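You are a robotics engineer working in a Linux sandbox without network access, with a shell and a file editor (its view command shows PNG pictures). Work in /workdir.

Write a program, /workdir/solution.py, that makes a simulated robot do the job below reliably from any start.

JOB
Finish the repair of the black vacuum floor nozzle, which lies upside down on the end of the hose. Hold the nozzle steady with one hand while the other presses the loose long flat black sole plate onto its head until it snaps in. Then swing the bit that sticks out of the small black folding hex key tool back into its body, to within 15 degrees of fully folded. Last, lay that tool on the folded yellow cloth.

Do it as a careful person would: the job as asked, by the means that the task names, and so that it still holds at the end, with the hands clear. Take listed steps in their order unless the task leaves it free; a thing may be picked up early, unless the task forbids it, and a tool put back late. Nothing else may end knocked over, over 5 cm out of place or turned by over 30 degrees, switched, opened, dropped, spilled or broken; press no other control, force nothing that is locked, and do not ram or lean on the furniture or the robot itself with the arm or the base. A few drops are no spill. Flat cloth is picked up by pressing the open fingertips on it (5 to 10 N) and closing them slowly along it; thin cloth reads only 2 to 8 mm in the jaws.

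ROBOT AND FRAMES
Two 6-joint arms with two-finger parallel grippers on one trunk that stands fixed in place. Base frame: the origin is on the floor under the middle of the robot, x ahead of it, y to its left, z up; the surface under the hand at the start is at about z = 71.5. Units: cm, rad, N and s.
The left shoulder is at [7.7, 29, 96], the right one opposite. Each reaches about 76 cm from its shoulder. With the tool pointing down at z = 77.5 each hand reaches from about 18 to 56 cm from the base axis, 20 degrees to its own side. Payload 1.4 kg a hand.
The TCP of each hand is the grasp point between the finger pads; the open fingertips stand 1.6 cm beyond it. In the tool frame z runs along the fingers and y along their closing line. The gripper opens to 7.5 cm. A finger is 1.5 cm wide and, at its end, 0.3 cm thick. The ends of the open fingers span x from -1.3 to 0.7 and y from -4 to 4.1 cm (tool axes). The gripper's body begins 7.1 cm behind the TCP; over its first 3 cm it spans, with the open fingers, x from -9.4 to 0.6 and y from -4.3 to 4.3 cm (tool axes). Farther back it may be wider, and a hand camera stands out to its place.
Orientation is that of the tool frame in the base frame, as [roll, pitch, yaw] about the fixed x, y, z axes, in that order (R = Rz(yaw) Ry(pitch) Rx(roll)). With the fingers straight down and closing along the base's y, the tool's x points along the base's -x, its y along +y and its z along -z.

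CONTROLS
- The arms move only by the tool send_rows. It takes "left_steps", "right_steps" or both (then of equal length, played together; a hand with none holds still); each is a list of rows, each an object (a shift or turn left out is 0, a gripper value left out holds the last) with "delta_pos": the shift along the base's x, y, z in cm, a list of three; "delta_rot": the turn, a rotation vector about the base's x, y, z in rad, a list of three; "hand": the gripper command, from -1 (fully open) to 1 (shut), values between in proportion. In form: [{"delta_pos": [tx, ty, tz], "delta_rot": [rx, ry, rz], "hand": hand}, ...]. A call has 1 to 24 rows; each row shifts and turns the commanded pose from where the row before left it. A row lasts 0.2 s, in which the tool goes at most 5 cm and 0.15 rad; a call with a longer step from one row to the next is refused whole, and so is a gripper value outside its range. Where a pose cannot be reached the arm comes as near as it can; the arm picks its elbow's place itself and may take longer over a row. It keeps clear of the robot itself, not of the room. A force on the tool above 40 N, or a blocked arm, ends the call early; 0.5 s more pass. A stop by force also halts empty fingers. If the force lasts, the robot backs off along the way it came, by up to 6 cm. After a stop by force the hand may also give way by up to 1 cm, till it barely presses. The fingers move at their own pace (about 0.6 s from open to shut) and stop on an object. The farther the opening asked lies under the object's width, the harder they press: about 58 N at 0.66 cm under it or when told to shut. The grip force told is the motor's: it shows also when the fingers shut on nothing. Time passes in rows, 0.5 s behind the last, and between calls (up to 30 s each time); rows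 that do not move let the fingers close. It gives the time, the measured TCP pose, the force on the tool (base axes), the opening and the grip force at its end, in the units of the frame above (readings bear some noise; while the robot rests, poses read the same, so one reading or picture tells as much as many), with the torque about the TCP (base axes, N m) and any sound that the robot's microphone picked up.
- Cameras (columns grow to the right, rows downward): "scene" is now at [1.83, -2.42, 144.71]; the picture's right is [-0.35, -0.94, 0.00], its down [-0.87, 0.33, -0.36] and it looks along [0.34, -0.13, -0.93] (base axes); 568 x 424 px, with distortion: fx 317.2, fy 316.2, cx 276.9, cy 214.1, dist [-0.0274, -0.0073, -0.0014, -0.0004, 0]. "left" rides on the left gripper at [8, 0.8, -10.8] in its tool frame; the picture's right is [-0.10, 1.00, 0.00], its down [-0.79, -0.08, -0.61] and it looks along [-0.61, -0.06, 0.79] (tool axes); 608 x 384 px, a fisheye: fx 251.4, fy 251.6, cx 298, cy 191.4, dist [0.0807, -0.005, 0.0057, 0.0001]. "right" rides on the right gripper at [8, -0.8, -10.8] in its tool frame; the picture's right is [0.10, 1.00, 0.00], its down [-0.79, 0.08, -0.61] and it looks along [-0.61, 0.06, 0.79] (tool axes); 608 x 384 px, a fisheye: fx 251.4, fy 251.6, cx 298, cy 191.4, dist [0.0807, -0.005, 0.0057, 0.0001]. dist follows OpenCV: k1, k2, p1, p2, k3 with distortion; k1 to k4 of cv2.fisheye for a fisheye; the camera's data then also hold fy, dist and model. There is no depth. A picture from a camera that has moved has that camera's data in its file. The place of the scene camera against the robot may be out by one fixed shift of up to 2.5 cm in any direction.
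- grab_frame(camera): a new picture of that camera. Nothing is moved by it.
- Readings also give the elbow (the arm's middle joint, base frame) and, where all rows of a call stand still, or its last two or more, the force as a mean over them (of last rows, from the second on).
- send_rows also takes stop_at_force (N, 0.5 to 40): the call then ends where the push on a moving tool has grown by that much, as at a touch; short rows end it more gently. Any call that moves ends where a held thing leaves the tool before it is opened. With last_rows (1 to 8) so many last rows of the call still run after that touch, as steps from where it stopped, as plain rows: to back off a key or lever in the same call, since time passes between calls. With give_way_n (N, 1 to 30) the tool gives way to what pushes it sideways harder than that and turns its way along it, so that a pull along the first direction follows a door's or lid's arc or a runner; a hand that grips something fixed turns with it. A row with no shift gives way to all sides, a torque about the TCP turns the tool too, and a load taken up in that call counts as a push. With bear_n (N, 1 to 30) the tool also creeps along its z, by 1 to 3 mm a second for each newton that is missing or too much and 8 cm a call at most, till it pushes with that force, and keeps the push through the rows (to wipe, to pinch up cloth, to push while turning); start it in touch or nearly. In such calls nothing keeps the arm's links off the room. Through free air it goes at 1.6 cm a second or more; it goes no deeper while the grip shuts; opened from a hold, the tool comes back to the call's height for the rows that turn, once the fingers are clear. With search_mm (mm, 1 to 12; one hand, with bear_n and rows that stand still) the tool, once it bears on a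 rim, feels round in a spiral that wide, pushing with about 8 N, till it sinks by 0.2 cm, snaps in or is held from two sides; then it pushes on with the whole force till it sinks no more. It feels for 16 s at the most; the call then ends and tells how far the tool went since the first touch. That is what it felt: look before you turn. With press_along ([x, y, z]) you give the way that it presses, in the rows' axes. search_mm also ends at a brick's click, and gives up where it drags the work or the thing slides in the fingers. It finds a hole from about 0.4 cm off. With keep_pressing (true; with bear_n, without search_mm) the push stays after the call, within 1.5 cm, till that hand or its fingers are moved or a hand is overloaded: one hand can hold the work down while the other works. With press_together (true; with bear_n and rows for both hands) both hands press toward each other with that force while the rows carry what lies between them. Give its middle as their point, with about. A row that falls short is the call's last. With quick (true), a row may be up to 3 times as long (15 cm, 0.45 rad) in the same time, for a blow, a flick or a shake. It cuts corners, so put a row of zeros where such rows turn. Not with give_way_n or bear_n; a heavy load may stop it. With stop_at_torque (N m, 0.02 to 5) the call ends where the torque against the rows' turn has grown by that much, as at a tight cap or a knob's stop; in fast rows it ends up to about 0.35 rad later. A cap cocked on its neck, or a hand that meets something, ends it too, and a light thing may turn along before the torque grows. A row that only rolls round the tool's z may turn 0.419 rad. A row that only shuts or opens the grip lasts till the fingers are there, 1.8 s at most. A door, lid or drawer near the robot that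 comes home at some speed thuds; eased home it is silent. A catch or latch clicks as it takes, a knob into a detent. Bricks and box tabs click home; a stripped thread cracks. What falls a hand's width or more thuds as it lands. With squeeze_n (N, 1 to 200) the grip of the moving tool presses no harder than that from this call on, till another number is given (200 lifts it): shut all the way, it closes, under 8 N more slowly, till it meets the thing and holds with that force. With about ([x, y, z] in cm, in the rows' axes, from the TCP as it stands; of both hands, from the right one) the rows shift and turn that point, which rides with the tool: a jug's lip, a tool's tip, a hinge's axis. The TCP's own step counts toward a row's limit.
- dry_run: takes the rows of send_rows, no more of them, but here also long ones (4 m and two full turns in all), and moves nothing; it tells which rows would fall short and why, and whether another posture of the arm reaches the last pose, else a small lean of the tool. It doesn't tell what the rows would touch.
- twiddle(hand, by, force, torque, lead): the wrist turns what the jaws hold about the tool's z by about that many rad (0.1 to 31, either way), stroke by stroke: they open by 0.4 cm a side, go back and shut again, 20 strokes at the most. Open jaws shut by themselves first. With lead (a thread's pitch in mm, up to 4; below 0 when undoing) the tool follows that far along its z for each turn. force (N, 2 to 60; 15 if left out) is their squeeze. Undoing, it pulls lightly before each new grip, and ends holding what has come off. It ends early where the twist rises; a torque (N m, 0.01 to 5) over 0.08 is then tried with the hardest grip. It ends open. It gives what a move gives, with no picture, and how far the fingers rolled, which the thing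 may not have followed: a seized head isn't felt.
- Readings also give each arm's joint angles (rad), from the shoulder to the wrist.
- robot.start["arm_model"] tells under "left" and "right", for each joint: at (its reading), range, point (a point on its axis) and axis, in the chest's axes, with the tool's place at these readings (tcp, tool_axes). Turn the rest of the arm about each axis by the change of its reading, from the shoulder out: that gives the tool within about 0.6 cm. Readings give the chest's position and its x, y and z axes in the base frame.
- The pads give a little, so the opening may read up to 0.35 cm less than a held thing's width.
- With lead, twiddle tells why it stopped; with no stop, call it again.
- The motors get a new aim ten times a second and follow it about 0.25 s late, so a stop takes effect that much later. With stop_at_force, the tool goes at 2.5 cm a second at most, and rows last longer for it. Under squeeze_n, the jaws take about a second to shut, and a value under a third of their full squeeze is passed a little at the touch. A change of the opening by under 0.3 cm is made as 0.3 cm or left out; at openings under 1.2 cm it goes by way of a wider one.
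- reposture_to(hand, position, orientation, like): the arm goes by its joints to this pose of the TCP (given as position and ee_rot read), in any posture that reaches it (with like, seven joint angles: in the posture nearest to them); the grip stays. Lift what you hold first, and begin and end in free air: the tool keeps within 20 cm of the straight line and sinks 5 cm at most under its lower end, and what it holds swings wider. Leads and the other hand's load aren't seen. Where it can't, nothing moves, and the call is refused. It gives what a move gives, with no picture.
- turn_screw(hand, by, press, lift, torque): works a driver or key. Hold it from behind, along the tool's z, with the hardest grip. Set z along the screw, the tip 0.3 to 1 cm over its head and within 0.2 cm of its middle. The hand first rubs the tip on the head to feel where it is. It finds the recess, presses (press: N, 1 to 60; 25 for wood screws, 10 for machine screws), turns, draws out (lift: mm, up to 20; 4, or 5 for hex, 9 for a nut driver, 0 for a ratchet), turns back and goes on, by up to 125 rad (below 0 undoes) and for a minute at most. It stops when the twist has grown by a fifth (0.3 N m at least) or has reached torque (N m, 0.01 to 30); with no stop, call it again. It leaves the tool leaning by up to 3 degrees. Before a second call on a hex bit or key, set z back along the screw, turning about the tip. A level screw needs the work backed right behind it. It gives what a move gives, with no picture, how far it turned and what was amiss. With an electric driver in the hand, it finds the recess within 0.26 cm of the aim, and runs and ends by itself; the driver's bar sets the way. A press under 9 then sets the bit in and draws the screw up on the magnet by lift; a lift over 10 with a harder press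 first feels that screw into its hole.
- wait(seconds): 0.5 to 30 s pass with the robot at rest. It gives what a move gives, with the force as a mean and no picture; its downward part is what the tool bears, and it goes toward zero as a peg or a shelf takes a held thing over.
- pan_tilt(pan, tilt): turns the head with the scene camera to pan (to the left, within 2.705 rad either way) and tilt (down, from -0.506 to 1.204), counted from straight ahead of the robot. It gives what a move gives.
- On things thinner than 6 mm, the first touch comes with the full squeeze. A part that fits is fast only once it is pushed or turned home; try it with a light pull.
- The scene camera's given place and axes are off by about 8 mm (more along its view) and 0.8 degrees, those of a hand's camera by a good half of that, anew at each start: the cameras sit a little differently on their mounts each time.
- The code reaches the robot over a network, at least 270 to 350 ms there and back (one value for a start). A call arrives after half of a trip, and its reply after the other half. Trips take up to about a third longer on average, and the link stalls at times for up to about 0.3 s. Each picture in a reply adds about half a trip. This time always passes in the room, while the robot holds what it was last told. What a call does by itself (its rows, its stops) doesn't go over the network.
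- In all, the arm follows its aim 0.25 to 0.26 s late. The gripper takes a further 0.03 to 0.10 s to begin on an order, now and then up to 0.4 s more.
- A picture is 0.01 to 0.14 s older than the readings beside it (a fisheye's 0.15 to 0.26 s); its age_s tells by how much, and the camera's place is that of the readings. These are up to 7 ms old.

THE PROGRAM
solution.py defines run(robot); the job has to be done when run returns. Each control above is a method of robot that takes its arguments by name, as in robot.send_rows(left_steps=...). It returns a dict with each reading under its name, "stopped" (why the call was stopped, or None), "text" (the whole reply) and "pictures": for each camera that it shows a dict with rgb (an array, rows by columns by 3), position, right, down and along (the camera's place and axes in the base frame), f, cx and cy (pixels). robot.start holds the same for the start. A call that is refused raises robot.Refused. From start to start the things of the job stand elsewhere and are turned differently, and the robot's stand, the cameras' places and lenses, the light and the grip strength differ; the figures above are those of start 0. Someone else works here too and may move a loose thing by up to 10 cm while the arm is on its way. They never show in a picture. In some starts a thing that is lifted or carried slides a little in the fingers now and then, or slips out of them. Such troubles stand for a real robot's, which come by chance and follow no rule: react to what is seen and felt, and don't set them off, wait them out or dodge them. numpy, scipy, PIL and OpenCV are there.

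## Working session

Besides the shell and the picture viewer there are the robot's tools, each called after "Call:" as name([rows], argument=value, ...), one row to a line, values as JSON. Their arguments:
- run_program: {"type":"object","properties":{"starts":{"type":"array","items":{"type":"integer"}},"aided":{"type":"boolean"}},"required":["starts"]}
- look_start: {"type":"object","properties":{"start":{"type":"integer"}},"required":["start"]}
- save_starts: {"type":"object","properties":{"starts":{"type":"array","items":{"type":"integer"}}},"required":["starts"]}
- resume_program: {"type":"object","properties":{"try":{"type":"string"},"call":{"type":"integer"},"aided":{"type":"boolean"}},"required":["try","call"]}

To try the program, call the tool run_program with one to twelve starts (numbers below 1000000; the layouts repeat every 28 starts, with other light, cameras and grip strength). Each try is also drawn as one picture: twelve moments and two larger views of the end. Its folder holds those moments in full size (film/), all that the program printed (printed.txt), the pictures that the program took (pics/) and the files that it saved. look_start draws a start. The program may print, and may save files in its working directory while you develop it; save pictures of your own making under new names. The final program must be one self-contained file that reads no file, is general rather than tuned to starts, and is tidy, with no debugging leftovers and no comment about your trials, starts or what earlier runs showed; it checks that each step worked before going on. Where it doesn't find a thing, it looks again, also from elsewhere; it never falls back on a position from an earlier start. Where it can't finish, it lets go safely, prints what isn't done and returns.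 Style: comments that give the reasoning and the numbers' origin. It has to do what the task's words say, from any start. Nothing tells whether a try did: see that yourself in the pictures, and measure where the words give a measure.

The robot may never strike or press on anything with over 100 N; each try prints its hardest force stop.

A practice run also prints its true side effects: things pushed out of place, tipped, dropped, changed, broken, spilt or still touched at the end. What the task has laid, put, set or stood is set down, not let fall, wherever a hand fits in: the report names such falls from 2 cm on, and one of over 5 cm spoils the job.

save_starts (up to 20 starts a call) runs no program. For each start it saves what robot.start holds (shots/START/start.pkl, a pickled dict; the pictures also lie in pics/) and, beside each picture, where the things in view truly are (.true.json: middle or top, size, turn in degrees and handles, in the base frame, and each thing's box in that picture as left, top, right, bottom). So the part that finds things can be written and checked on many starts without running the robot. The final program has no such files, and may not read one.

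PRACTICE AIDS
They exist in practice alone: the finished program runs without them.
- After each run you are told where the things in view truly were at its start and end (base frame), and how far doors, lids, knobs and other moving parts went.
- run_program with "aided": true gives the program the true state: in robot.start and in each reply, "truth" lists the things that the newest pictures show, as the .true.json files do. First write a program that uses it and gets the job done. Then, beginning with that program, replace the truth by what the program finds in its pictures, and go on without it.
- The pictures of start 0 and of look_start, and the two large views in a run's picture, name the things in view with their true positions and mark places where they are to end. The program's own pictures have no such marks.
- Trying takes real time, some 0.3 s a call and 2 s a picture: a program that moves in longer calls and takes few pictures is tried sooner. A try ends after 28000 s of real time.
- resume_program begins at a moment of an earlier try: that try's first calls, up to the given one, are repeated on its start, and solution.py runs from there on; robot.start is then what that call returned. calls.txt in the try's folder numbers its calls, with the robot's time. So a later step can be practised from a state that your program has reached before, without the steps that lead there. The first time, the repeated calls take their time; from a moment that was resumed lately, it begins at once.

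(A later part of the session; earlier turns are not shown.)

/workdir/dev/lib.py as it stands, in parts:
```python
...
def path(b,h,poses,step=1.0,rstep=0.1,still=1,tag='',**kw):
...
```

```bash
mkdir -p /workdir/src; cd /workdir; cat > src/10_base.py <<'E'
"""Snap the sole plate onto the nozzle, fold the hex key tool, lay it on the cloth.

Lengths are in cm, forces in N, named angles (heading, tilt, lean) in degrees.
"""
from collections import namedtuple

import cv2
import numpy as np
from scipy.spatial.transform import Rotation

TABLE = 71.5  # height of the work top, from the task; contacts are found by touch
UP = np.array([0.0, 0.0, 1.0])


class Trouble(Exception):
    """A step did not turn out as it should; the text says what was seen or felt."""


# ---------------------------------------------------------------- geometry

def turn(vector):
    """Rotation matrix of a rotation vector (rad)."""
    return Rotation.from_rotvec(vector).as_matrix()


def turn_between(start, end):
    """Rotation vector (rad, base axes) that takes one orientation to another."""
    return Rotation.from_matrix(end @ start.T).as_rotvec()


def yawed(heading):
    return turn(np.radians(heading) * UP)


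def heading_of(vector):
    return np.degrees(np.arctan2(vector[1], vector[0]))


def wrapped(angle, period=360.0):
    return (angle + period / 2) % period - period / 2


def pointing(heading, tilt=0.0, lean=0.0):
    """Hand orientation: fingers down, then tilted toward the heading and leant to its left.

    The jaws close across the heading. The camera rides behind the fingers, and
    the gripper's body stands out ahead of them.
    """
    return (yawed(heading) @ turn([np.radians(lean), 0, 0]) @ turn([0, -np.radians(tilt), 0])
            @ np.diag([-1.0, 1.0, -1.0]))


class Pose(namedtuple("Pose", "p R")):
    """A place and an orientation; a @ b is b, given in a's frame, in the outer frame."""

    def __matmul__(self, other):
        return Pose(self.at(other.p), self.R @ other.R)

    def at(self, points):
        return np.asarray(points, float) @ self.R.T + self.p

    def local(self, points):
        return (np.asarray(points, float) - self.p) @ self.R

    def inverse(self):
        return Pose(-self.p @ self.R, self.R.T)

    def shifted(self, offset):
        return Pose(self.p + offset, self.R)

    @property
    def heading(self):
        return heading_of(self.R[:, 0])


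def lying(x, y, z, heading):
    return Pose(np.array([x, y, z], float), yawed(heading))


E
cat > src/20_arm.py <<'E'
# ---------------------------------------------------------------- arms

JOINTS = [0, 1, 3, 4, 5, 6]  # the third of the seven readings is a fixed dummy
STIFFNESS = np.array([80.0, 80.0, 80.0, 10.0, 10.0, 10.0])  # N m/rad: motor torque over joint lag
JAW_SPAN = 7.5
MAX_ROWS = 24


class Arm:
    """One arm. Rows shift the commanded pose ("aim"), which the soft joints trail."""

    def __init__(self, rig, side):
        self.rig, self.side = rig, side
        model = rig.reading["arm_model"][side]
        chest = np.array(rig.reading["chest position"])
        self.home = np.array(model["at"])[JOINTS]
        self.limits = np.array(model["range"])[JOINTS]
        self.points = np.array(model["point"])[JOINTS] + chest
        axes = np.array(model["axis"])[JOINTS]
        self.axes = axes / np.linalg.norm(axes, axis=1, keepdims=True)
        self.tool = Pose(np.array(model["tcp"]) + chest,
                         Rotation.from_matrix(np.array(model["tool_axes"]).T).as_matrix())
        self.aim = self.aim_from_load()

    def read(self, name):
        return np.array(self.rig.reading[f"{self.side}_{name}"], float)

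    @property
    def pose(self):
        return Pose(self.read("position"), Rotation.from_euler("xyz", self.read("ee_rot")).as_matrix())

    @property
    def width(self):
        return float(self.read("width"))

    @property
    def joints(self):
        return self.read("joint angles")[JOINTS]

    def outward(self, point):
        """Heading from the shoulder's upright axis to a point."""
        return heading_of(point - self.points[0])

    def forward(self, joints):
        """Tool pose at these joint angles, and its Jacobian (m and rad per rad)."""
        frame = Pose(np.zeros(3), np.eye(3))
        points, axes = [], []
        for point, axis, change in zip(self.points, self.axes, joints - self.home):
            points.append(frame.at(point))
            axes.append(frame.R @ axis)
            R = turn(axis * change)
            frame = frame @ Pose(point - R @ point, R)
        pose = frame @ self.tool
        return pose, np.vstack([np.cross(axes, (pose.p - points) / 100).T, np.transpose(axes)])

    def solve(self, pose, joints=None):
        """Joint angles for a pose (damped least squares), or None if it is out of reach."""
        joints = self.home.copy() if joints is None else joints
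        weight = np.array([100, 100, 100, 20, 20, 20.0])  # 1 rad counts as 20 cm, the hand's length
        for _ in range(60):
            now, jacobian = self.forward(joints)
            error = np.r_[pose.p - now.p, 20 * turn_between(now.R, pose.R)]
            if np.linalg.norm(error) < 0.02:
                return joints
            J = jacobian * weight[:, None]
            step = J.T @ np.linalg.solve(J @ J.T + np.eye(6), error)
            joints = np.clip(joints + step * min(1, 0.4 / np.abs(step).max()), *self.limits.T)
        return None

    def reaches(self, *poses):
        """True with room to spare: 1.5 cm farther out and 0.05 rad inside each joint's range."""
        for pose in poses:
            joints = self.solve(pose.shifted(1.5 * yawed(self.outward(pose.p))[:, 0]))
            if joints is None or np.abs(joints[:, None] - self.limits).min() < 0.05:
                return False
        return True

    def aim_for(self, joints, wrench):
        """The aim that makes the arm, held at these joints, push with this force and torque."""
        pose, jacobian = self.forward(joints)
        return self.forward(joints + jacobian.T @ wrench / STIFFNESS)[0]

    def aim_from_load(self):
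        """The force reading is the motors' spring torque, so it tells where the aim lies."""
        load = np.r_[self.read("force"), self.read("ft_torque")]
        return self.aim_for(self.joints, -load).shifted(self.pose.p - self.forward(self.joints)[0].p)

    def send(self, rows, **options):
        """Play rows. After a stop, or a push that the robot regulates itself, the aim is found anew."""
        for first in range(0, len(rows), MAX_ROWS):
            part = rows[first:first + MAX_ROWS]
            reply = self.rig.call("send_rows", **{f"{self.side}_steps": part}, **options)
            for row in part:
                self.aim = Pose(self.aim.p + row.get("delta_pos", 0),
                                turn(row.get("delta_rot", np.zeros(3))) @ self.aim.R)
            short = [line for line in reply["text"].splitlines() if "out of reach" in line]
            if reply["stopped"] or short or "bear_n" in options:
                self.aim = self.aim_from_load()
            if reply["stopped"] or short:
                raise Trouble(reply["stopped"] or short[0])

    def follow(self, poses, step=3.5, rest=0, **options):
        """Move the aim through these poses in straight lines, then rest for some rows."""
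        rows, last = [], self.aim
        for pose in poses:
            shift, rotation = pose.p - last.p, turn_between(last.R, pose.R)
            count = int(max(np.linalg.norm(shift) / step, np.linalg.norm(rotation) / 0.13)) + 1
            rows += [{"delta_pos": (shift / count).tolist(), "delta_rot": (rotation / count).tolist()}] * count
            last = pose
        self.send(rows + [{"delta_pos": [0, 0, 0]}] * rest, **options)

    def go(self, pose, **options):
        self.follow([pose], **options)

    def travel(self, pose, rest=1):
        """A long move through free air, even in the joints so that every point of it is in reach."""
        start, end = self.solve(self.aim, self.joints), self.solve(pose)
        if end is None:
            raise Trouble(f"the {self.side} hand cannot reach {np.round(pose.p)}")
        start = self.joints if start is None else start
        count = int(np.abs(end - start).max() / 0.1) + 1
        floor = min(self.aim.p[2], pose.p[2])
        way = [self.forward(start + (end - start) * k / count)[0] for k in range(1, count)]
        self.follow([via.shifted(UP * max(0, floor - via.p[2])) for via in way] + [pose], rest=rest)

    def settle(self, pose, within=0.1):
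        """Nudge the aim till the reading, which friction holds some mm off, is at the pose."""
        for _ in range(5):
            shift, rotation = pose.p - self.pose.p, turn_between(self.pose.R, pose.R)
            if np.linalg.norm(shift) < within and np.linalg.norm(rotation) < within / 15:
                return
            self.go(Pose(self.aim.p + shift, turn(rotation) @ self.aim.R), step=1.5, rest=1)

    def bear(self, force, rows=8):
        """Creep down till the hand presses with this force; unlike a force stop, it allows for friction."""
        self.follow([], rest=rows, bear_n=force, press_along=[0, 0, -1])

    def open(self, width=JAW_SPAN):
        self.send([{"hand": 1 - 2 * width / JAW_SPAN}, {"delta_pos": [0, 0, 0]}])

    def shut(self, squeeze):
        self.send([{"hand": 1}] + [{"delta_pos": [0, 0, 0]}] * 5, squeeze_n=squeeze)
        return self.width


class Rig:
    """The robot, its latest readings and its two arms."""

    def __init__(self, robot):
        self.robot, self.reading = robot, dict(robot.start)
        self.left, self.right = Arm(self, "left"), Arm(self, "right")

    def call(self, control, **arguments):
        try:
            reply = getattr(self.robot, control)(**arguments)
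        except self.robot.Refused as refusal:
            raise Trouble(f"{control} was refused: {refusal}") from refusal
        self.reading.update({"heard": None, **reply})
        return reply

    def look(self, camera):
        return View(self.call("grab_frame", camera=camera)["pictures"][camera])


E
cat > src/30_view.py <<'E'
class View:
    def __init__(self, picture):
        self.picture = picture

E
cat > dev/spy.py <<'E'

# ================= development only
import pickle, time
np.set_printoptions(precision=2, suppress=True, linewidth=200)
LOG=[]; TAG=['']
class Spy:
    def __init__(s,r): s._r=r; s.Refused=r.Refused; s.start=r.start
    def __getattr__(s,n):
        f=getattr(s._r,n)
        def g(**k):
            o=f(**k); LOG.append((TAG[0],n,k,o)); return o
        return g
def TR(rig,name):
    t=rig.reading.get('truth')
    if isinstance(t,dict): t=t.get('things')
    for x in t or []:
        if x['name']==name: return x
def dump(): pickle.dump(LOG,open('log.pkl','wb'))
E
cat > dev/g1.py <<'E'
def run(robot):
    rig=Rig(Spy(robot)); L,R=rig.left,rig.right
    LOG.append(('start','start',{},robot.start))
    T={}
    def look(c,tag):
        TAG[0]=tag; rig.look(c); TAG[0]=''
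        t=rig.reading['truth']; t=t['things'] if isinstance(t,dict) else t
        for x in t: T[x['name']]=x
        if c!='scene':
            a=getattr(rig,c); e=a.aim_from_load(); LOG.append((tag,'aim',{},(a.aim.p,a.aim.R,e.p,e.R,a.pose.p,a.pose.R)))
    try:
        L.travel(Pose(np.array([28,42,96.]),pointing(20)),rest=0); R.travel(Pose(np.array([28,-40,96.]),pointing(-20)),rest=0)
        rig.call('pan_tilt',pan=-0.05,tilt=1.0); look('scene','survey')
        h=T['nozzle head']; H=lying(*h['centre'][:2],74.1,heading_of(h['axis']))
        P=lying(*T['nozzle sole plate']['centre'][:2],72.5,H.heading)
        t=T['folding hex key tool']; X=lying(*t['centre'],t['yaw']+90)
        R.travel(H@Pose(np.array([-0.9,-13.7,10]),pointing(73,15))); look('right','neck10')
        R.travel(H@Pose(np.array([-0.9,-13.7,5]),pointing(73,33))); look('right','neck5')
        R.go(R.aim.shifted(8*UP))
        o=R.outward(X.p); R.travel(Pose(X.p+9*UP-3*yawed(o)[:,0],pointing(o,22))); look('right','tool9')
        hd=o+wrapped(X.heading-o,180)
        for lean in (0,10,-10,20,-20,30,-30):
            g=Pose(X.p+5*UP,pointing(hd,30,lean))
            if R.reaches(g): R.travel(g); look('right','tool5'); break
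        R.go(R.aim.shifted(8*UP-3*yawed(o)[:,0]))
        R.travel(Pose(np.array([28,-40,96.]),pointing(-20)),rest=0)
        L.travel(H@Pose(np.array([-9,6,12.]),pointing(0,15))); look('left','over')
        L.travel(H@Pose(np.array([-7,0,4.5]),pointing(0,12))); look('left','end')
        L.travel(H@Pose(np.array([-7,0,3]),pointing(0,32))); look('left','hover')
        L.travel(H@Pose(np.array([-7,7,3]),pointing(0,32))); look('left','beside')
        L.travel(P@Pose(np.array([-7,0,3.5]),pointing(0,34))); look('left','plate')
    except Trouble as e: print('TROUBLE',e)
    dump()
E
cat > dev/mk2.sh <<'E'
#!/bin/bash
cd /workdir; cat src/*.py "$@" > solution.py
E
chmod +x dev/mk2.sh; dev/mk2.sh dev/spy.py dev/g1.py; python3 -c "import solution"
```

```text
(no output)
```

Call:
run_program(starts=[0,2,11,21], aided=true)

```text
start 0: the program ran to its end; ended at 44 s after 25 calls; force stops 0; side effects: none; picture: runs/020_start0/film.png
truly, at the start (base frame, cm): vacuum floor nozzle middle [35.5, -1.5, 73.5], turned 150.0 degrees; nozzle head middle [38.4, 7.6, 72.8], turned to 0.0 degrees (shut -14.0, open 14.0); fold-out cross-head bit middle [53.7, -2.4, 72.5], turned to 178.0 degrees (shut 0.0, open 180.0); folding hex key tool middle [55.8, -7.2, 72.6], turned 26.0 degrees; folded cleaning cloth middle [50.0, -24.0, 72.5], turned -90.0 degrees; vacuum hose handle middle [33.4, -19.9, 73.4], turned 150.0 degrees; near nozzle wheel middle [32.9, 2.7, 74.4], turned to 0.0 degrees (shut 0.0, open 360.0); nozzle sole plate middle [39.0, 20.1, 72.0], turned -90.0 degrees; far nozzle wheel middle [41.7, 1.0, 74.4], turned to 0.0 degrees (shut 0.0, open 360.0); hand vacuum switch middle [58.9, 25.0, 86.4], turned to -11.0 degrees (shut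 -11.0, open 11.0); hand vacuum dust cup middle [50.4, 25.8, 76.8], turned -95.0 degrees; dust cup release button middle [58.8, 22.4, 82.6], slid to -0.0 (shut 0.0, open 0.3); fan speed knob middle [53.0, 39.4, 97.5], turned to 0.0 degrees (shut 0.0, open 100.0); clear-handled screwdriver middle [46.8, 31.1, 72.0], turned -99.0 degrees; steel parts dish middle [65.0, -32.5, 72.3], turned -86.0 degrees; fan front grille middle [54.5, 45.2, 87.0], turned -91.0 degrees
truly, at the end (base frame, cm): vacuum floor nozzle middle [35.7, -1.2, 73.5], turned 150.0 degrees; nozzle head middle [38.6, 7.9, 72.8], turned to 0.0 degrees (shut -14.0, open 14.0); fold-out cross-head bit middle [53.7, -2.4, 72.5], turned to 178.0 degrees (shut 0.0, open 180.0); folding hex key tool middle [55.8, -7.2, 72.6], turned 26.0 degrees; folded cleaning cloth middle [50.0, -24.0, 72.5], turned -90.0 degrees; nozzle sole plate middle [39.0, 20.1, 72.0], turned -90.0 degrees; clear-handled screwdriver middle [46.8, 31.1, 72.0], turned -99.0 degrees; near nozzle wheel middle [33.1, 3.1, 74.4], turned to -0.0 degrees (shut 0.0, open 360.0); hand vacuum dust cup middle [50.4, 25.8, 76.8], turned -95.0 degrees; cloth vacuum filter middle [53.3, 25.5, 76.7], turned -95.0 degrees; far nozzle wheel middle [41.8, 1.3, 74.4], turned to -0.0 degrees (shut 0.0, open 360.0); black-handled paint brush middle [46.0, 43.7, 72.1], turned -89.0 degrees; dust cup release button middle [58.8, 22.4, 82.6], slid to -0.0 (shut 0.0, open 0.3); hand vacuum switch middle [58.9, 25.0, 86.4], turned to -11.0 degrees (shut -11.0, open 11.0); vacuum hose handle middle [33.6, -19.5, 73.4], turned 150.0 degrees; black dusting brush attachment middle [43.2, 49.9, 73.4], turned -86.0 degrees
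truly, parts that move: nozzle head turns from -14 (shut) to 14 (open) degrees: 0 at the start, 0 to 0.2 on the way, 0 at the end; fold-out cross-head bit turns from 0 (shut) to 180 (open) degrees: 178 at the start, 178 to 178 on the way, 178 at the end; near nozzle wheel turns from 0 (shut) to 360 (open) degrees: 0 at the start, 0 to 0 on the way, -0 at the end; far nozzle wheel turns from 0 (shut) to 360 (open) degrees: 0 at the start, 0 to 0 on the way, -0 at the end; hand vacuum switch turns from -11 (shut) to 11 (open) degrees: -11 at the start, -11 to -11 on the way, -11 at the end; dust cup release button slides from 0 (shut) to 3 (open) mm: -0 at the start, -0 to -0 on the way, -0 at the end; fan speed knob turns from 0 (shut) to 100 (open) degrees: 0 at the start, 0 to 0 on the way, 0 at the end; fan rotor turns from 0 (shut) to 360 (open) degrees: -0 at the start, -0 to -0 on the way, -0 at the end

start 2: the program crashed; ended at 6 s after 4 calls; force stops 0; side effects: none; picture: runs/020_start2/film.png
truly, at the start (base frame, cm): vacuum floor nozzle middle [48.8, -1.5, 73.5], turned 105.0 degrees; nozzle head middle [57.2, 2.9, 72.8], turned to 0.0 degrees (shut -14.0, open 14.0); folding hex key tool middle [61.7, -16.6, 72.6], turned -175.0 degrees; folded cleaning cloth middle [43.1, -27.6, 72.5], turned -135.0 degrees; vacuum hose handle middle [34.3, -13.0, 73.4], turned 105.0 degrees; steel parts dish middle [47.7, -44.2, 72.3], turned -131.0 degrees; far nozzle wheel middle [54.9, -4.0, 74.4], turned to 0.0 degrees (shut 0.0, open 360.0); near nozzle wheel middle [49.9, 3.4, 74.4], turned to 0.0 degrees (shut 0.0, open 360.0)
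truly, at the end (base frame, cm): vacuum floor nozzle middle [48.8, -1.5, 73.5], turned 105.0 degrees; nozzle head middle [57.2, 2.9, 72.8], turned to 0.0 degrees (shut -14.0, open 14.0); fold-out cross-head bit middle [61.9, -21.8, 72.5], turned to 178.0 degrees (shut 0.0, open 180.0); folding hex key tool middle [61.7, -16.6, 72.6], turned -175.0 degrees; folded cleaning cloth middle [43.1, -27.6, 72.5], turned -135.0 degrees; plastic chip middle [18.7, -26.2, 71.6], turned -165.0 degrees; steel parts dish middle [47.7, -44.2, 72.3], turned -131.0 degrees; vacuum hose handle middle [34.3, -13.0, 73.4], turned 105.0 degrees
truly, parts that move: nozzle head turns from -14 (shut) to 14 (open) degrees: 0 at the start, 0 to 0 on the way, 0 at the end; far nozzle wheel turns from 0 (shut) to 360 (open) degrees: 0 at the start, 0 to 0 on the way, 0 at the end; near nozzle wheel turns from 0 (shut) to 360 (open) degrees: 0 at the start, 0 to 0 on the way, 0 at the end; fold-out cross-head bit turns from 0 (shut) to 180 (open) degrees: 178 at the start, 178 to 178 on the way, 178 at the end
Traceback (most recent call last):
  File "solution.py", line 280, in run
    P=lying(*T['nozzle sole plate']['centre'][:2],72.5,H.heading)
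             ~^^^^^^^^^^^^^^^^^^^^^
KeyError: 'nozzle sole plate'

start 11: the program crashed; ended at 8 s after 4 calls; force stops 0; side effects: none; picture: runs/020_start11/film.png
truly, at the start (base frame, cm): vacuum floor nozzle middle [41.7, -1.5, 73.5], turned 105.0 degrees; nozzle head middle [50.2, 2.9, 72.8], turned to 0.0 degrees (shut -14.0, open 14.0); fold-out cross-head bit middle [58.8, -12.8, 72.5], turned to 178.0 degrees (shut 0.0, open 180.0); folding hex key tool middle [54.7, -16.0, 72.6], turned -50.0 degrees; folded cleaning cloth middle [36.1, -27.6, 72.5], turned -135.0 degrees; near nozzle wheel middle [42.9, 3.4, 74.4], turned to 0.0 degrees (shut 0.0, open 360.0); steel parts dish middle [40.7, -44.2, 72.3], turned -131.0 degrees; far nozzle wheel middle [47.9, -4.0, 74.4], turned to 0.0 degrees (shut 0.0, open 360.0); six millimetre hex key middle [53.5, -17.9, 72.7], turned to 0.0 degrees (shut 0.0, open 180.0); grit crumb by the sockets middle [48.7, -44.8, 71.8], turned 157.0 degrees; grit crumb by the sockets middle [46.1, -47.8, 71.8], turned 105.0 degrees; grit crumb by the sockets middle [44.8, -49.7, 71.8], turned 77.0 degrees; plastic chip middle [25.9, -4.8, 71.6], turned -165.0 degrees; nozzle sole plate middle [59.5, 11.4, 72.0], turned -135.0 degrees; vacuum hose handle middle [27.3, -13.0, 73.4], turned 105.0 degrees; black hand vacuum plug middle [67.5, -32.2, 73.4], turned 110.0 degrees
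truly, at the end (base frame, cm): vacuum floor nozzle middle [41.7, -1.5, 73.5], turned 105.0 degrees; nozzle head middle [50.2, 2.9, 72.8], turned to 0.0 degrees (shut -14.0, open 14.0); fold-out cross-head bit middle [58.8, -12.8, 72.5], turned to 178.0 degrees (shut 0.0, open 180.0); folding hex key tool middle [54.7, -16.0, 72.6], turned -50.0 degrees; folded cleaning cloth middle [36.1, -27.6, 72.5], turned -135.0 degrees; steel parts dish middle [40.7, -44.2, 72.3], turned -131.0 degrees; grit crumb by the sockets middle [44.8, -49.7, 71.8], turned 77.0 degrees; grit crumb by the sockets middle [46.1, -47.8, 71.8], turned 105.0 degrees; grit crumb by the sockets middle [48.7, -44.8, 71.8], turned 157.0 degrees; vacuum hose handle middle [27.3, -13.0, 73.4], turned 105.0 degrees; six millimetre hex key middle [53.5, -17.9, 72.7], turned to 0.0 degrees (shut 0.0, open 180.0); plastic chip middle [25.9, -4.8, 71.6], turned -165.0 degrees
truly, parts that move: nozzle head turns from -14 (shut) to 14 (open) degrees: 0 at the start, 0 to 0 on the way, 0 at the end; fold-out cross-head bit turns from 0 (shut) to 180 (open) degrees: 178 at the start, 178 to 178 on the way, 178 at the end; near nozzle wheel turns from 0 (shut) to 360 (open) degrees: 0 at the start, 0 to 0 on the way, 0 at the end; far nozzle wheel turns from 0 (shut) to 360 (open) degrees: 0 at the start, 0 to 0 on the way, 0 at the end; six millimetre hex key turns from 0 (shut) to 180 (open) degrees: 0 at the start, 0 to 0 on the way, 0 at the end
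Traceback (most recent call last):
  File "solution.py", line 280, in run
    P=lying(*T['nozzle sole plate']['centre'][:2],72.5,H.heading)
             ~^^^^^^^^^^^^^^^^^^^^^
KeyError: 'nozzle sole plate'

start 21: the program crashed; ended at 8 s after 4 calls; force stops 0; side effects: none; picture: runs/020_start21/film.png
truly, at the start (base frame, cm): vacuum floor nozzle middle [45.2, -5.0, 73.5], turned 105.0 degrees; nozzle head middle [53.7, -0.6, 72.8], turned to 0.0 degrees (shut -14.0, open 14.0); fold-out cross-head bit middle [57.7, -25.9, 72.5], turned to 178.0 degrees (shut 0.0, open 180.0); folding hex key tool middle [52.7, -24.1, 72.6], turned -108.0 degrees; folded cleaning cloth middle [39.6, -31.1, 72.5], turned -135.0 degrees; near nozzle wheel middle [46.4, -0.2, 74.4], turned to 0.0 degrees (shut 0.0, open 360.0); vacuum hose handle middle [30.8, -16.5, 73.4], turned 105.0 degrees; far nozzle wheel middle [51.4, -7.5, 74.4], turned to 0.0 degrees (shut 0.0, open 360.0); plastic chip middle [15.2, -29.7, 71.6], turned -165.0 degrees; nozzle sole plate middle [63.0, 7.8, 72.0], turned -135.0 degrees; six millimetre hex key middle [50.5, -24.1, 72.7], turned to 0.0 degrees (shut 0.0, open 180.0); five millimetre hex key middle [50.8, -23.2, 72.7], turned to 0.0 degrees (shut 0.0, open 180.0); steel parts dish middle [44.2, -47.7, 72.3], turned -131.0 degrees; hand vacuum dust cup middle [75.1, 3.8, 76.8], turned -140.0 degrees
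truly, at the end (base frame, cm): vacuum floor nozzle middle [45.2, -5.0, 73.5], turned 105.0 degrees; nozzle head middle [53.7, -0.6, 72.8], turned to 0.0 degrees (shut -14.0, open 14.0); fold-out cross-head bit middle [57.7, -25.9, 72.5], turned to 178.0 degrees (shut 0.0, open 180.0); folding hex key tool middle [52.7, -24.1, 72.6], turned -108.0 degrees; folded cleaning cloth middle [39.6, -31.1, 72.5], turned -135.0 degrees; plastic chip middle [15.2, -29.7, 71.6], turned -165.0 degrees; steel parts dish middle [44.2, -47.7, 72.3], turned -131.0 degrees; vacuum hose handle middle [30.8, -16.5, 73.4], turned 105.0 degrees; six millimetre hex key middle [50.5, -24.1, 72.7], turned to 0.0 degrees (shut 0.0, open 180.0); five millimetre hex key middle [50.8, -23.2, 72.7], turned to 0.0 degrees (shut 0.0, open 180.0)
truly, parts that move: nozzle head turns from -14 (shut) to 14 (open) degrees: 0 at the start, 0 to 0 on the way, 0 at the end; fold-out cross-head bit turns from 0 (shut) to 180 (open) degrees: 178 at the start, 178 to 178 on the way, 178 at the end; near nozzle wheel turns from 0 (shut) to 360 (open) degrees: 0 at the start, 0 to 0 on the way, 0 at the end; far nozzle wheel turns from 0 (shut) to 360 (open) degrees: 0 at the start, 0 to 0 on the way, 0 at the end; six millimetre hex key turns from 0 (shut) to 180 (open) degrees: 0 at the start, 0 to 0 on the way, 0 at the end; five millimetre hex key turns from 0 (shut) to 180 (open) degrees: 0 at the start, 0 to 0 on the way, 0 at the end
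Traceback (most recent call last):
  File "solution.py", line 280, in run
    P=lying(*T['nozzle sole plate']['centre'][:2],72.5,H.heading)
             ~^^^^^^^^^^^^^^^^^^^^^
KeyError: 'nozzle sole plate'
```

```bash
cd /workdir; sed -i "s/P=lying(\*T\['nozzle sole plate'\]\['centre'\]\[:2\],72.5,H.heading)/P=H@lying(-1.8,12.4,-1.6,0)/" dev/g1.py; dev/mk2.sh dev/spy.py dev/g1.py
cat > dev/lg.py <<'E'
import pickle,sys,numpy as np,cv2,glob
np.set_printoptions(precision=2, suppress=True, linewidth=200)
def load(run): return pickle.load(open(glob.glob(f'/workdir/runs/{run}*/log.pkl')[0],'rb'))
def pics(run):
    out=[];last={}
    for tag,n,k,o in load(run):
        if isinstance(o,dict):
            last={**last,**o}
            if n=='grab_frame': out.append((tag,k['camera'],o['pictures'][k['camera']],last))
    return out
def tru(r,name):
    t=r.get('truth'); t=t['things'] if isinstance(t,dict) else t
    for x in t or []:
        if x['name']==name: return x
def gam(a,g=0.6): return (255*(np.asarray(a)/255.)**g).astype('uint8')
def sheet(ims,cols,path='/workdir/view/a.png',sc=1):
    h=max(i.shape[0] for _,i in ims);w=max(i.shape[1] for _,i in ims)
    M=np.zeros((h*((len(ims)+cols-1)//cols),w*cols,3),'uint8')
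    for k,(t,i) in enumerate(ims):
        i=np.ascontiguousarray(i if i.ndim==3 else np.dstack([i]*3)).astype('uint8'); cv2.putText(i,str(t),(3,14),0,0.5,(0,255,0),1)
        M[k//cols*h:k//cols*h+i.shape[0],k%cols*w:k%cols*w+i.shape[1]]=i
    if sc!=1: M=cv2.resize(M,None,fx=sc,fy=sc,interpolation=cv2.INTER_AREA if sc<1 else cv2.INTER_CUBIC)
    cv2.imwrite(path,M[...,::-1])
if __name__=='__main__':
    P=pics(sys.argv[1]); sel=sys.argv[3:] 
    sheet([(f'{i} {t}',gam(p['rgb'])) for i,(t,c,p,r) in enumerate(P) if not sel or t in sel or str(i) in sel],int(sys.argv[2]))
E
python3 dev/lg.py 020_start0 3 neck10 neck5 tool9 tool5 over end hover beside plate; python3 - <<'E'
import sys; sys.path.insert(0,'/workdir/dev')
from lg import *
from scipy.spatial.transform import Rotation as Ro
for tag,n,k,o in load('020_start0'):
    if n=='aim': print(tag,'pose-aim',o[4]-o[0],'est-aim',o[2]-o[0],np.degrees(Ro.from_matrix(o[3]@o[1].T).as_rotvec()))
    if n=='grab_frame': print('   ',(tru(o,'nozzle head') or {}).get('centre'))
E
```

```text
    [38.4, 7.6, 72.8]
    [38.4, 7.6, 72.8]
neck10 pose-aim [-0.13  0.23  0.33] est-aim [0.88 1.28 0.6 ] [ 2.68 -1.38 -0.  ]
    [38.4, 7.6, 72.8]
neck5 pose-aim [-0.21  0.41 -0.35] est-aim [-2.58 -0.86 -1.3 ] [-2.93  6.79  0.58]
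    [38.4, 7.6, 72.8]
tool9 pose-aim [-0.04  0.71  0.67] est-aim [4.35 3.14 3.63] [  6.95 -11.05   1.23]
    [38.4, 7.6, 72.8]
tool5 pose-aim [0.05 0.53 0.65] est-aim [3.26 3.07 2.77] [ 6.85 -9.88  0.14]
    [38.4, 7.6, 72.8]
over pose-aim [-0.04 -0.44  0.3 ] est-aim [-0.25 -0.19  0.03] [-0.82  1.01 -0.18]
    [38.4, 7.6, 72.8]
end pose-aim [-0.35 -0.24  0.13] est-aim [ 1.21 -1.89  0.43] [-4.56 -2.36 -0.45]
    [38.4, 7.6, 72.8]
hover pose-aim [-0.37 -0.43 -0.14] est-aim [-2.03  0.72 -1.11] [ 1.89  4.93 -1.12]
    [38.6, 7.9, 72.8]
beside pose-aim [-0.36 -0.61 -0.17] est-aim [-1.67  0.53 -0.8 ] [ 2.01  3.8  -0.77]
    [38.6, 7.9, 72.8]
plate pose-aim [-0.48 -0.5  -0.33] est-aim [-1.51  0.31 -0.81] [ 1.45  3.19 -0.12]
```

View /workdir/view/a.png

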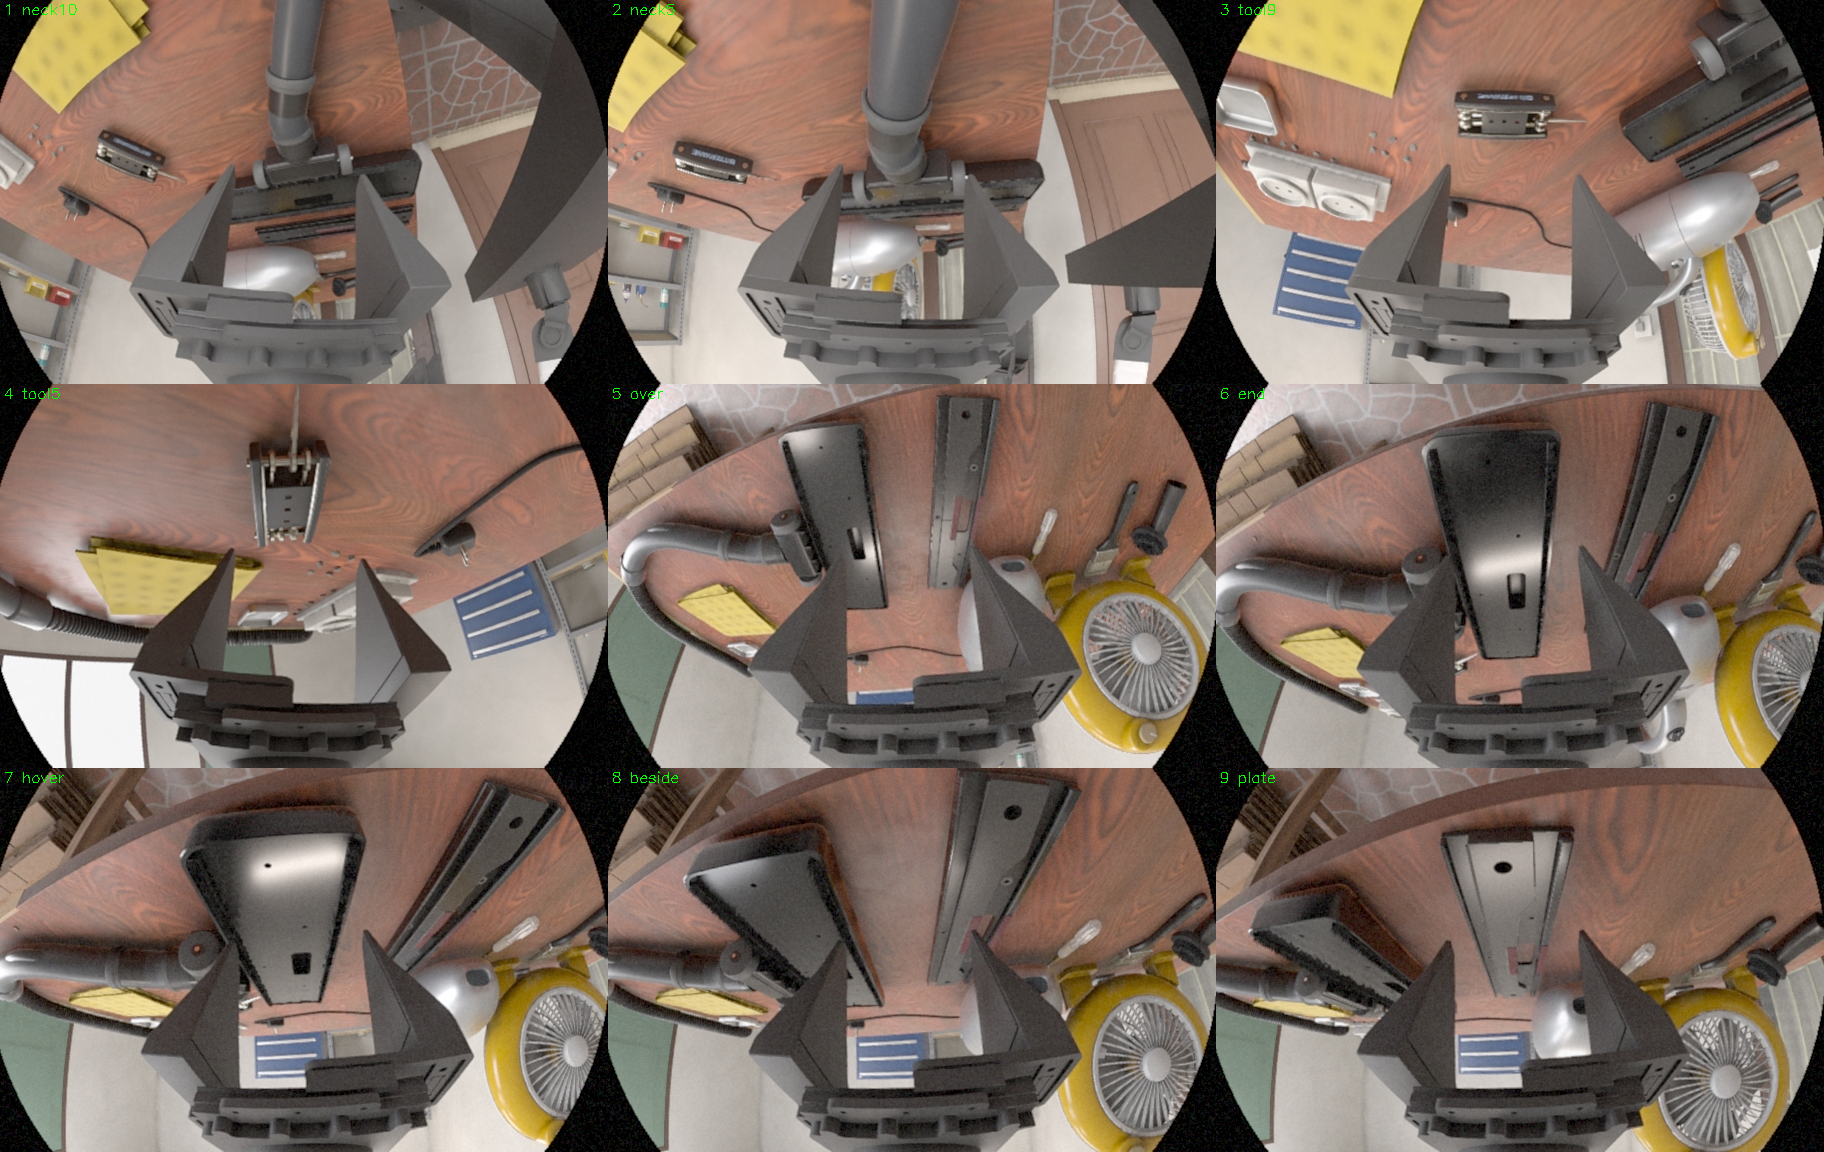

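```bash
cd /workdir; cat > /tmp/a.py <<'E'
import sys; sys.path.insert(0,'/workdir/dev'); sys.path.insert(0,'/workdir')
from lg import *
from solution import *
L=load('020_start0')
class R: start=L[0][3]
rig=Rig(R)
for tag,n,k,o in L:
    if n=='send_rows': rig.reading.update(o)
    if n=='aim':
        a=rig.left if tag in('over','end','hover','beside','plate') else rig.right
        q=a.joints; qa=a.solve(Pose(o[0],o[1]),q); J=a.forward(q)[1]
        F=a.read('force');T=a.read('ft_torque')
        print(tag,'Kdq',STIFFNESS*(qa-q),'-JtF',-J[:3].T@F,'-JtT',-J[3:].T@T,F,T)
E
python3 /tmp/a.py
```

```text
neck10 Kdq [ 0.09 -0.16  1.39 -0.22  0.13 -0.09] -JtF [ 0.12  0.04 -0.55 -0.5  -0.05 -0.02] -JtT [ 0.01  0.    0.    0.   -0.02 -0.01] [-1.4 -1.6  0.8] [-0.01 -0.01 -0.01]
neck5 Kdq [-0.58 -1.83  2.21 -0.27  0.1  -0.04] -JtF [ 0.2   0.12  1.39  0.88 -0.13  0.1 ] -JtT [ 0.01 -0.06 -0.06 -0.06 -0.04 -0.  ] [ 3.7  2.5 -1.8] [-0.07  0.02 -0.01]
tool9 Kdq [-0.51  0.58  0.87 -0.07  0.23  0.02] -JtF [ 0.29 -1.12 -2.33 -1.79 -0.09  0.02] -JtT [-0.03  0.05  0.05  0.05  0.01  0.03] [-6.5 -3.7 -0.2] [ 0.02 -0.05  0.03]
tool5 Kdq [-0.56  2.69 -3.57  0.43  0.04  0.07] -JtF [ 0.6  -0.92 -1.62 -1.35 -0.15  0.24] -JtT [-0.01 -0.01 -0.01 -0.01  0.05  0.  ] [-4.7 -3.4  0.2] [0.04 0.03 0.01]
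over Kdq [ 0.16  0.07  1.12 -0.09  0.29  0.04] -JtF [ 0.03  0.45  0.45  0.07 -0.01 -0.  ] -JtT [-0.06 -0.04 -0.04 -0.04  0.08  0.04] [0.2 0.  1.6] [-0.04  0.07 -0.06]
end Kdq [ 0.07  0.23  0.05 -0.06  0.27  0.08] -JtF [ 0.27  0.15 -0.78 -0.7  -0.13  0.09] -JtT [-0.02 -0.05 -0.05 -0.05  0.03  0.02] [-1.7  2.5  2.1] [ 0.01  0.06 -0.02]
hover Kdq [-0.28 -0.56  0.88 -0.14  0.26 -0.01] -JtF [ 0.38  0.88  1.14  0.53 -0.23  0.  ] -JtT [-0.07 -0.02 -0.02 -0.02  0.1   0.03] [ 2.1 -0.3  1.8] [-0.04  0.07 -0.07]
beside Kdq [-1.21 -0.74  0.62 -0.11  0.15 -0.12] -JtF [-0.22  0.15  0.97  0.54  0.14 -0.07] -JtT [ 0.05 -0.04 -0.04 -0.04 -0.03 -0.03] [ 2.1 -2.  -1.4] [0.03 0.03 0.05]
plate Kdq [-1.44 -0.9   0.22 -0.08  0.06 -0.17] -JtF [-0.3   0.07  0.77  0.38  0.19 -0.06] -JtT [ 0.04 -0.03 -0.03 -0.03 -0.03 -0.03] [ 1.8 -1.8 -1.6] [0.02 0.02 0.04]
```

```bash
cd /workdir; python3 - <<'E'
import re
s=open('src/20_arm.py').read()
s=s.replace("        self.aim = self.aim_from_load()\n\n    def read","        self.aim = self.pose\n\n    def read")
a=s.index("    def aim_for(");b=s.index("    def send(")
s=s[:a]+'''    def aim_for(self, pose, force):
        """The aim that makes the hand, stopped at this pose, push with this force and no other."""
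        joints = self.solve(pose, self.joints)
        if joints is None:
            raise Trouble(f"the {self.side} hand is at the end of its reach")
        return self.forward(joints + self.forward(joints)[1][:3].T @ force / STIFFNESS)[0]

'''+s[b:]
s=s.replace('''            if reply["stopped"] or short or "bear_n" in options:
                self.aim = self.aim_from_load()
            if reply["stopped"] or short:
''','''            if reply["stopped"] or short:
                self.aim = self.pose
''')
s=s.replace('''"""Play rows. After a stop, or a push that the robot regulates itself, the aim is found anew."""''','''"""Play rows; a stop, or a row that falls short, leaves the aim where the hand is."""''')
s=s.replace('''press_along=[0, 0, -1])
''','''press_along=[0, 0, -1])
        depth = 0.4 + force / 6  # the aim now lies deeper by the friction lag and 1 cm for each 6 N
        self.aim = self.aim.shifted(UP * (self.pose.p[2] - depth - self.aim.p[2]))
''')
open('src/20_arm.py','w').write(s)
s=open('dev/g1.py').read()
s=s.replace("""        if c!='scene':
            a=getattr(rig,c); e=a.aim_from_load(); LOG.append((tag,'aim',{},(a.aim.p,a.aim.R,e.p,e.R,a.pose.p,a.pose.R)))
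""","")
s=s.replace("look('left','over')","look('left','over'); L.open(6.2)").replace("[-7,0,3]","[-7,0,3.5]").replace("[-7,7,3]","[-7,7,3.5]").replace("        L.travel(P@","        L.open(); L.travel(P@")
s=s.replace("R.travel(H@Pose(np.array([-0.9,-13.7,10]),pointing(73,15)))","R.travel(H@Pose(np.array([0,-10,13]),pointing(90,15)))")
open('dev/g1.py','w').write(s)
E
dev/mk2.sh dev/spy.py dev/g1.py; python3 -c "import solution"
```

```text
(no output)
```

Call:
run_program(starts=[2,11,21], aided=true)

```text
start 2: the program ran to its end; ended at 34 s after 16 calls; force stops 0; side effects: none; picture: runs/021_start2/film.png
truly, at the start (base frame, cm): vacuum floor nozzle middle [48.8, -1.5, 73.5], turned 105.0 degrees; nozzle head middle [57.2, 2.9, 72.8], turned to 0.0 degrees (shut -14.0, open 14.0); folding hex key tool middle [61.7, -16.6, 72.6], turned -175.0 degrees; folded cleaning cloth middle [43.1, -27.6, 72.5], turned -135.0 degrees; vacuum hose handle middle [34.3, -13.0, 73.4], turned 105.0 degrees; steel parts dish middle [47.7, -44.2, 72.3], turned -131.0 degrees; far nozzle wheel middle [54.9, -4.0, 74.4], turned to 0.0 degrees (shut 0.0, open 360.0); near nozzle wheel middle [49.9, 3.4, 74.4], turned to 0.0 degrees (shut 0.0, open 360.0)
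truly, at the end (base frame, cm): vacuum floor nozzle middle [48.8, -1.5, 73.5], turned 105.0 degrees; nozzle head middle [57.2, 2.9, 72.8], turned to 0.0 degrees (shut -14.0, open 14.0); fold-out cross-head bit middle [61.9, -21.8, 72.5], turned to 178.0 degrees (shut 0.0, open 180.0); folding hex key tool middle [61.7, -16.6, 72.6], turned -175.0 degrees; folded cleaning cloth middle [43.1, -27.6, 72.5], turned -135.0 degrees; steel parts dish middle [47.7, -44.2, 72.3], turned -131.0 degrees; vacuum hose handle middle [34.3, -13.0, 73.4], turned 105.0 degrees
truly, parts that move: nozzle head turns from -14 (shut) to 14 (open) degrees: 0 at the start, 0 to 0 on the way, 0 at the end; far nozzle wheel turns from 0 (shut) to 360 (open) degrees: 0 at the start, 0 to 0 on the way, 0 at the end; near nozzle wheel turns from 0 (shut) to 360 (open) degrees: 0 at the start, 0 to 0 on the way, 0 at the end; hand vacuum switch turns from -11 (shut) to 11 (open) degrees: -11 at the start, -11 to -11 on the way, -11 at the end; fold-out cross-head bit turns from 0 (shut) to 180 (open) degrees: 178 at the start, 178 to 178 on the way, 178 at the end; six millimetre hex key turns from 0 (shut) to 180 (open) degrees: 0 at the start, 0 to 0 on the way, 0 at the end; five millimetre hex key turns from 0 (shut) to 180 (open) degrees: 0 at the start, 0 to 0 on the way, 0 at the end; four millimetre hex key turns from 0 (shut) to 180 (open) degrees: 0 at the start, 0 to 0 on the way, 0 at the end
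TROUBLE the left hand cannot reach [57. 14. 86.]

start 11: the program ran to its end; ended at 47 s after 27 calls; force stops 0; side effects: none; picture: runs/021_start11/film.png
truly, at the start (base frame, cm): vacuum floor nozzle middle [41.7, -1.5, 73.5], turned 105.0 degrees; nozzle head middle [50.2, 2.9, 72.8], turned to 0.0 degrees (shut -14.0, open 14.0); fold-out cross-head bit middle [58.8, -12.8, 72.5], turned to 178.0 degrees (shut 0.0, open 180.0); folding hex key tool middle [54.7, -16.0, 72.6], turned -50.0 degrees; folded cleaning cloth middle [36.1, -27.6, 72.5], turned -135.0 degrees; near nozzle wheel middle [42.9, 3.4, 74.4], turned to 0.0 degrees (shut 0.0, open 360.0); steel parts dish middle [40.7, -44.2, 72.3], turned -131.0 degrees; far nozzle wheel middle [47.9, -4.0, 74.4], turned to 0.0 degrees (shut 0.0, open 360.0); six millimetre hex key middle [53.5, -17.9, 72.7], turned to 0.0 degrees (shut 0.0, open 180.0); grit crumb by the sockets middle [48.7, -44.8, 71.8], turned 157.0 degrees; grit crumb by the sockets middle [46.1, -47.8, 71.8], turned 105.0 degrees; grit crumb by the sockets middle [44.8, -49.7, 71.8], turned 77.0 degrees; plastic chip middle [25.9, -4.8, 71.6], turned -165.0 degrees; nozzle sole plate middle [59.5, 11.4, 72.0], turned -135.0 degrees; vacuum hose handle middle [27.3, -13.0, 73.4], turned 105.0 degrees; black hand vacuum plug middle [67.5, -32.2, 73.4], turned 110.0 degrees
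truly, at the end (base frame, cm): vacuum floor nozzle middle [41.7, -1.5, 73.5], turned 105.0 degrees; nozzle head middle [50.2, 2.9, 72.8], turned to 0.0 degrees (shut -14.0, open 14.0); folding hex key tool middle [54.7, -16.0, 72.6], turned -50.0 degrees; folded cleaning cloth middle [36.1, -27.6, 72.5], turned -135.0 degrees; nozzle sole plate middle [59.5, 11.4, 72.0], turned -135.0 degrees; clear-handled screwdriver middle [72.8, 13.6, 72.0], turned -144.0 degrees; near nozzle wheel middle [42.9, 3.4, 74.4], turned to 0.0 degrees (shut 0.0, open 360.0); hand vacuum dust cup middle [71.6, 7.3, 76.8], turned -140.0 degrees; cloth vacuum filter middle [73.4, 5.1, 76.7], turned -140.0 degrees; far nozzle wheel middle [47.9, -4.0, 74.4], turned to 0.0 degrees (shut 0.0, open 360.0); steel parts dish middle [40.7, -44.2, 72.3], turned -131.0 degrees; black-handled paint brush middle [81.1, 23.1, 72.1], turned -134.0 degrees; hand vacuum switch middle [77.0, 0.8, 86.4], turned to -11.0 degrees (shut -11.0, open 11.0); black dusting brush attachment middle [83.5, 29.5, 73.4], turned -131.0 degrees; silver hand vacuum middle [82.0, -5.2, 79.7], turned -140.0 degrees; fan front grille middle [88.1, 18.2, 87.0], turned -136.0 degrees
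truly, parts that move: nozzle head turns from -14 (shut) to 14 (open) degrees: 0 at the start, 0 to 0 on the way, 0 at the end; fold-out cross-head bit turns from 0 (shut) to 180 (open) degrees: 178 at the start, 178 to 178 on the way, 178 at the end; near nozzle wheel turns from 0 (shut) to 360 (open) degrees: 0 at the start, 0 to 0 on the way, 0 at the end; far nozzle wheel turns from 0 (shut) to 360 (open) degrees: 0 at the start, 0 to 0 on the way, 0 at the end; six millimetre hex key turns from 0 (shut) to 180 (open) degrees: 0 at the start, 0 to 0 on the way, 0 at the end; hand vacuum switch turns from -11 (shut) to 11 (open) degrees: -11 at the start, -11 to -11 on the way, -11 at the end; four millimetre hex key turns from 0 (shut) to 180 (open) degrees: 0 at the start, 0 to 0 on the way, 0 at the end; five millimetre hex key turns from 0 (shut) to 180 (open) degrees: 0 at the start, 0 to 0 on the way, 0 at the end

start 21: the program ran to its end; ended at 45 s after 27 calls; force stops 0; side effects: none; picture: runs/021_start21/film.png
truly, at the start (base frame, cm): vacuum floor nozzle middle [45.2, -5.0, 73.5], turned 105.0 degrees; nozzle head middle [53.7, -0.6, 72.8], turned to 0.0 degrees (shut -14.0, open 14.0); fold-out cross-head bit middle [57.7, -25.9, 72.5], turned to 178.0 degrees (shut 0.0, open 180.0); folding hex key tool middle [52.7, -24.1, 72.6], turned -108.0 degrees; folded cleaning cloth middle [39.6, -31.1, 72.5], turned -135.0 degrees; near nozzle wheel middle [46.4, -0.2, 74.4], turned to 0.0 degrees (shut 0.0, open 360.0); vacuum hose handle middle [30.8, -16.5, 73.4], turned 105.0 degrees; far nozzle wheel middle [51.4, -7.5, 74.4], turned to 0.0 degrees (shut 0.0, open 360.0); plastic chip middle [15.2, -29.7, 71.6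], turned -165.0 degrees; nozzle sole plate middle [63.0, 7.8, 72.0], turned -135.0 degrees; six millimetre hex key middle [50.5, -24.1, 72.7], turned to 0.0 degrees (shut 0.0, open 180.0); five millimetre hex key middle [50.8, -23.2, 72.7], turned to 0.0 degrees (shut 0.0, open 180.0); steel parts dish middle [44.2, -47.7, 72.3], turned -131.0 degrees; hand vacuum dust cup middle [75.1, 3.8, 76.8], turned -140.0 degrees
truly, at the end (base frame, cm): vacuum floor nozzle middle [45.2, -5.0, 73.5], turned 105.0 degrees; nozzle head middle [53.7, -0.6, 72.8], turned to 0.0 degrees (shut -14.0, open 14.0); folding hex key tool middle [52.7, -24.1, 72.6], turned -108.0 degrees; folded cleaning cloth middle [39.6, -31.1, 72.5], turned -135.0 degrees; nozzle sole plate middle [63.0, 7.8, 72.0], turned -135.0 degrees; clear-handled screwdriver middle [76.3, 10.1, 72.0], turned -144.0 degrees; near nozzle wheel middle [46.4, -0.2, 74.4], turned to 0.0 degrees (shut 0.0, open 360.0); hand vacuum dust cup middle [75.1, 3.8, 76.8], turned -140.0 degrees; cloth vacuum filter middle [77.0, 1.6, 76.7], turned -140.0 degrees; far nozzle wheel middle [51.4, -7.5, 74.4], turned to 0.0 degrees (shut 0.0, open 360.0); black-handled paint brush middle [84.6, 19.6, 72.1], turned -134.0 degrees; hand vacuum switch middle [80.5, -2.8, 86.4], turned to -11.0 degrees (shut -11.0, open 11.0); steel parts dish middle [44.2, -47.7, 72.3], turned -131.0 degrees; black dusting brush attachment middle [87.0, 26.0, 73.4], turned -131.0 degrees; vacuum hose handle middle [30.8, -16.5, 73.4], turned 105.0 degrees; silver hand vacuum middle [85.5, -8.7, 79.7], turned -140.0 degrees
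truly, parts that move: nozzle head turns from -14 (shut) to 14 (open) degrees: 0 at the start, 0 to 0 on the way, 0 at the end; fold-out cross-head bit turns from 0 (shut) to 180 (open) degrees: 178 at the start, 178 to 178 on the way, 178 at the end; near nozzle wheel turns from 0 (shut) to 360 (open) degrees: 0 at the start, 0 to 0 on the way, 0 at the end; far nozzle wheel turns from 0 (shut) to 360 (open) degrees: 0 at the start, 0 to 0 on the way, 0 at the end; six millimetre hex key turns from 0 (shut) to 180 (open) degrees: 0 at the start, 0 to 0 on the way, 0 at the end; five millimetre hex key turns from 0 (shut) to 180 (open) degrees: 0 at the start, 0 to 0 on the way, 0 at the end; hand vacuum switch turns from -11 (shut) to 11 (open) degrees: -11 at the start, -11 to -11 on the way, -11 at the end; four millimetre hex key turns from 0 (shut) to 180 (open) degrees: 0 at the start, 0 to 0 on the way, 0 at the end
```

```bash
cd /workdir
python3 - <<'E'
import sys; sys.path.insert(0,'/workdir/dev')
from lg import *
A=pics('021_start11');B=pics('021_start21')
sel=lambda P,ts:[(t,gam(p['rgb'],0.7)) for t,c,p,r in P if t in ts]
sheet(sel(A,('survey','neck10','over','hover','plate'))+sel(B,('neck10','tool9','end','plate')),3)
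E
```

```text
(no output)
```

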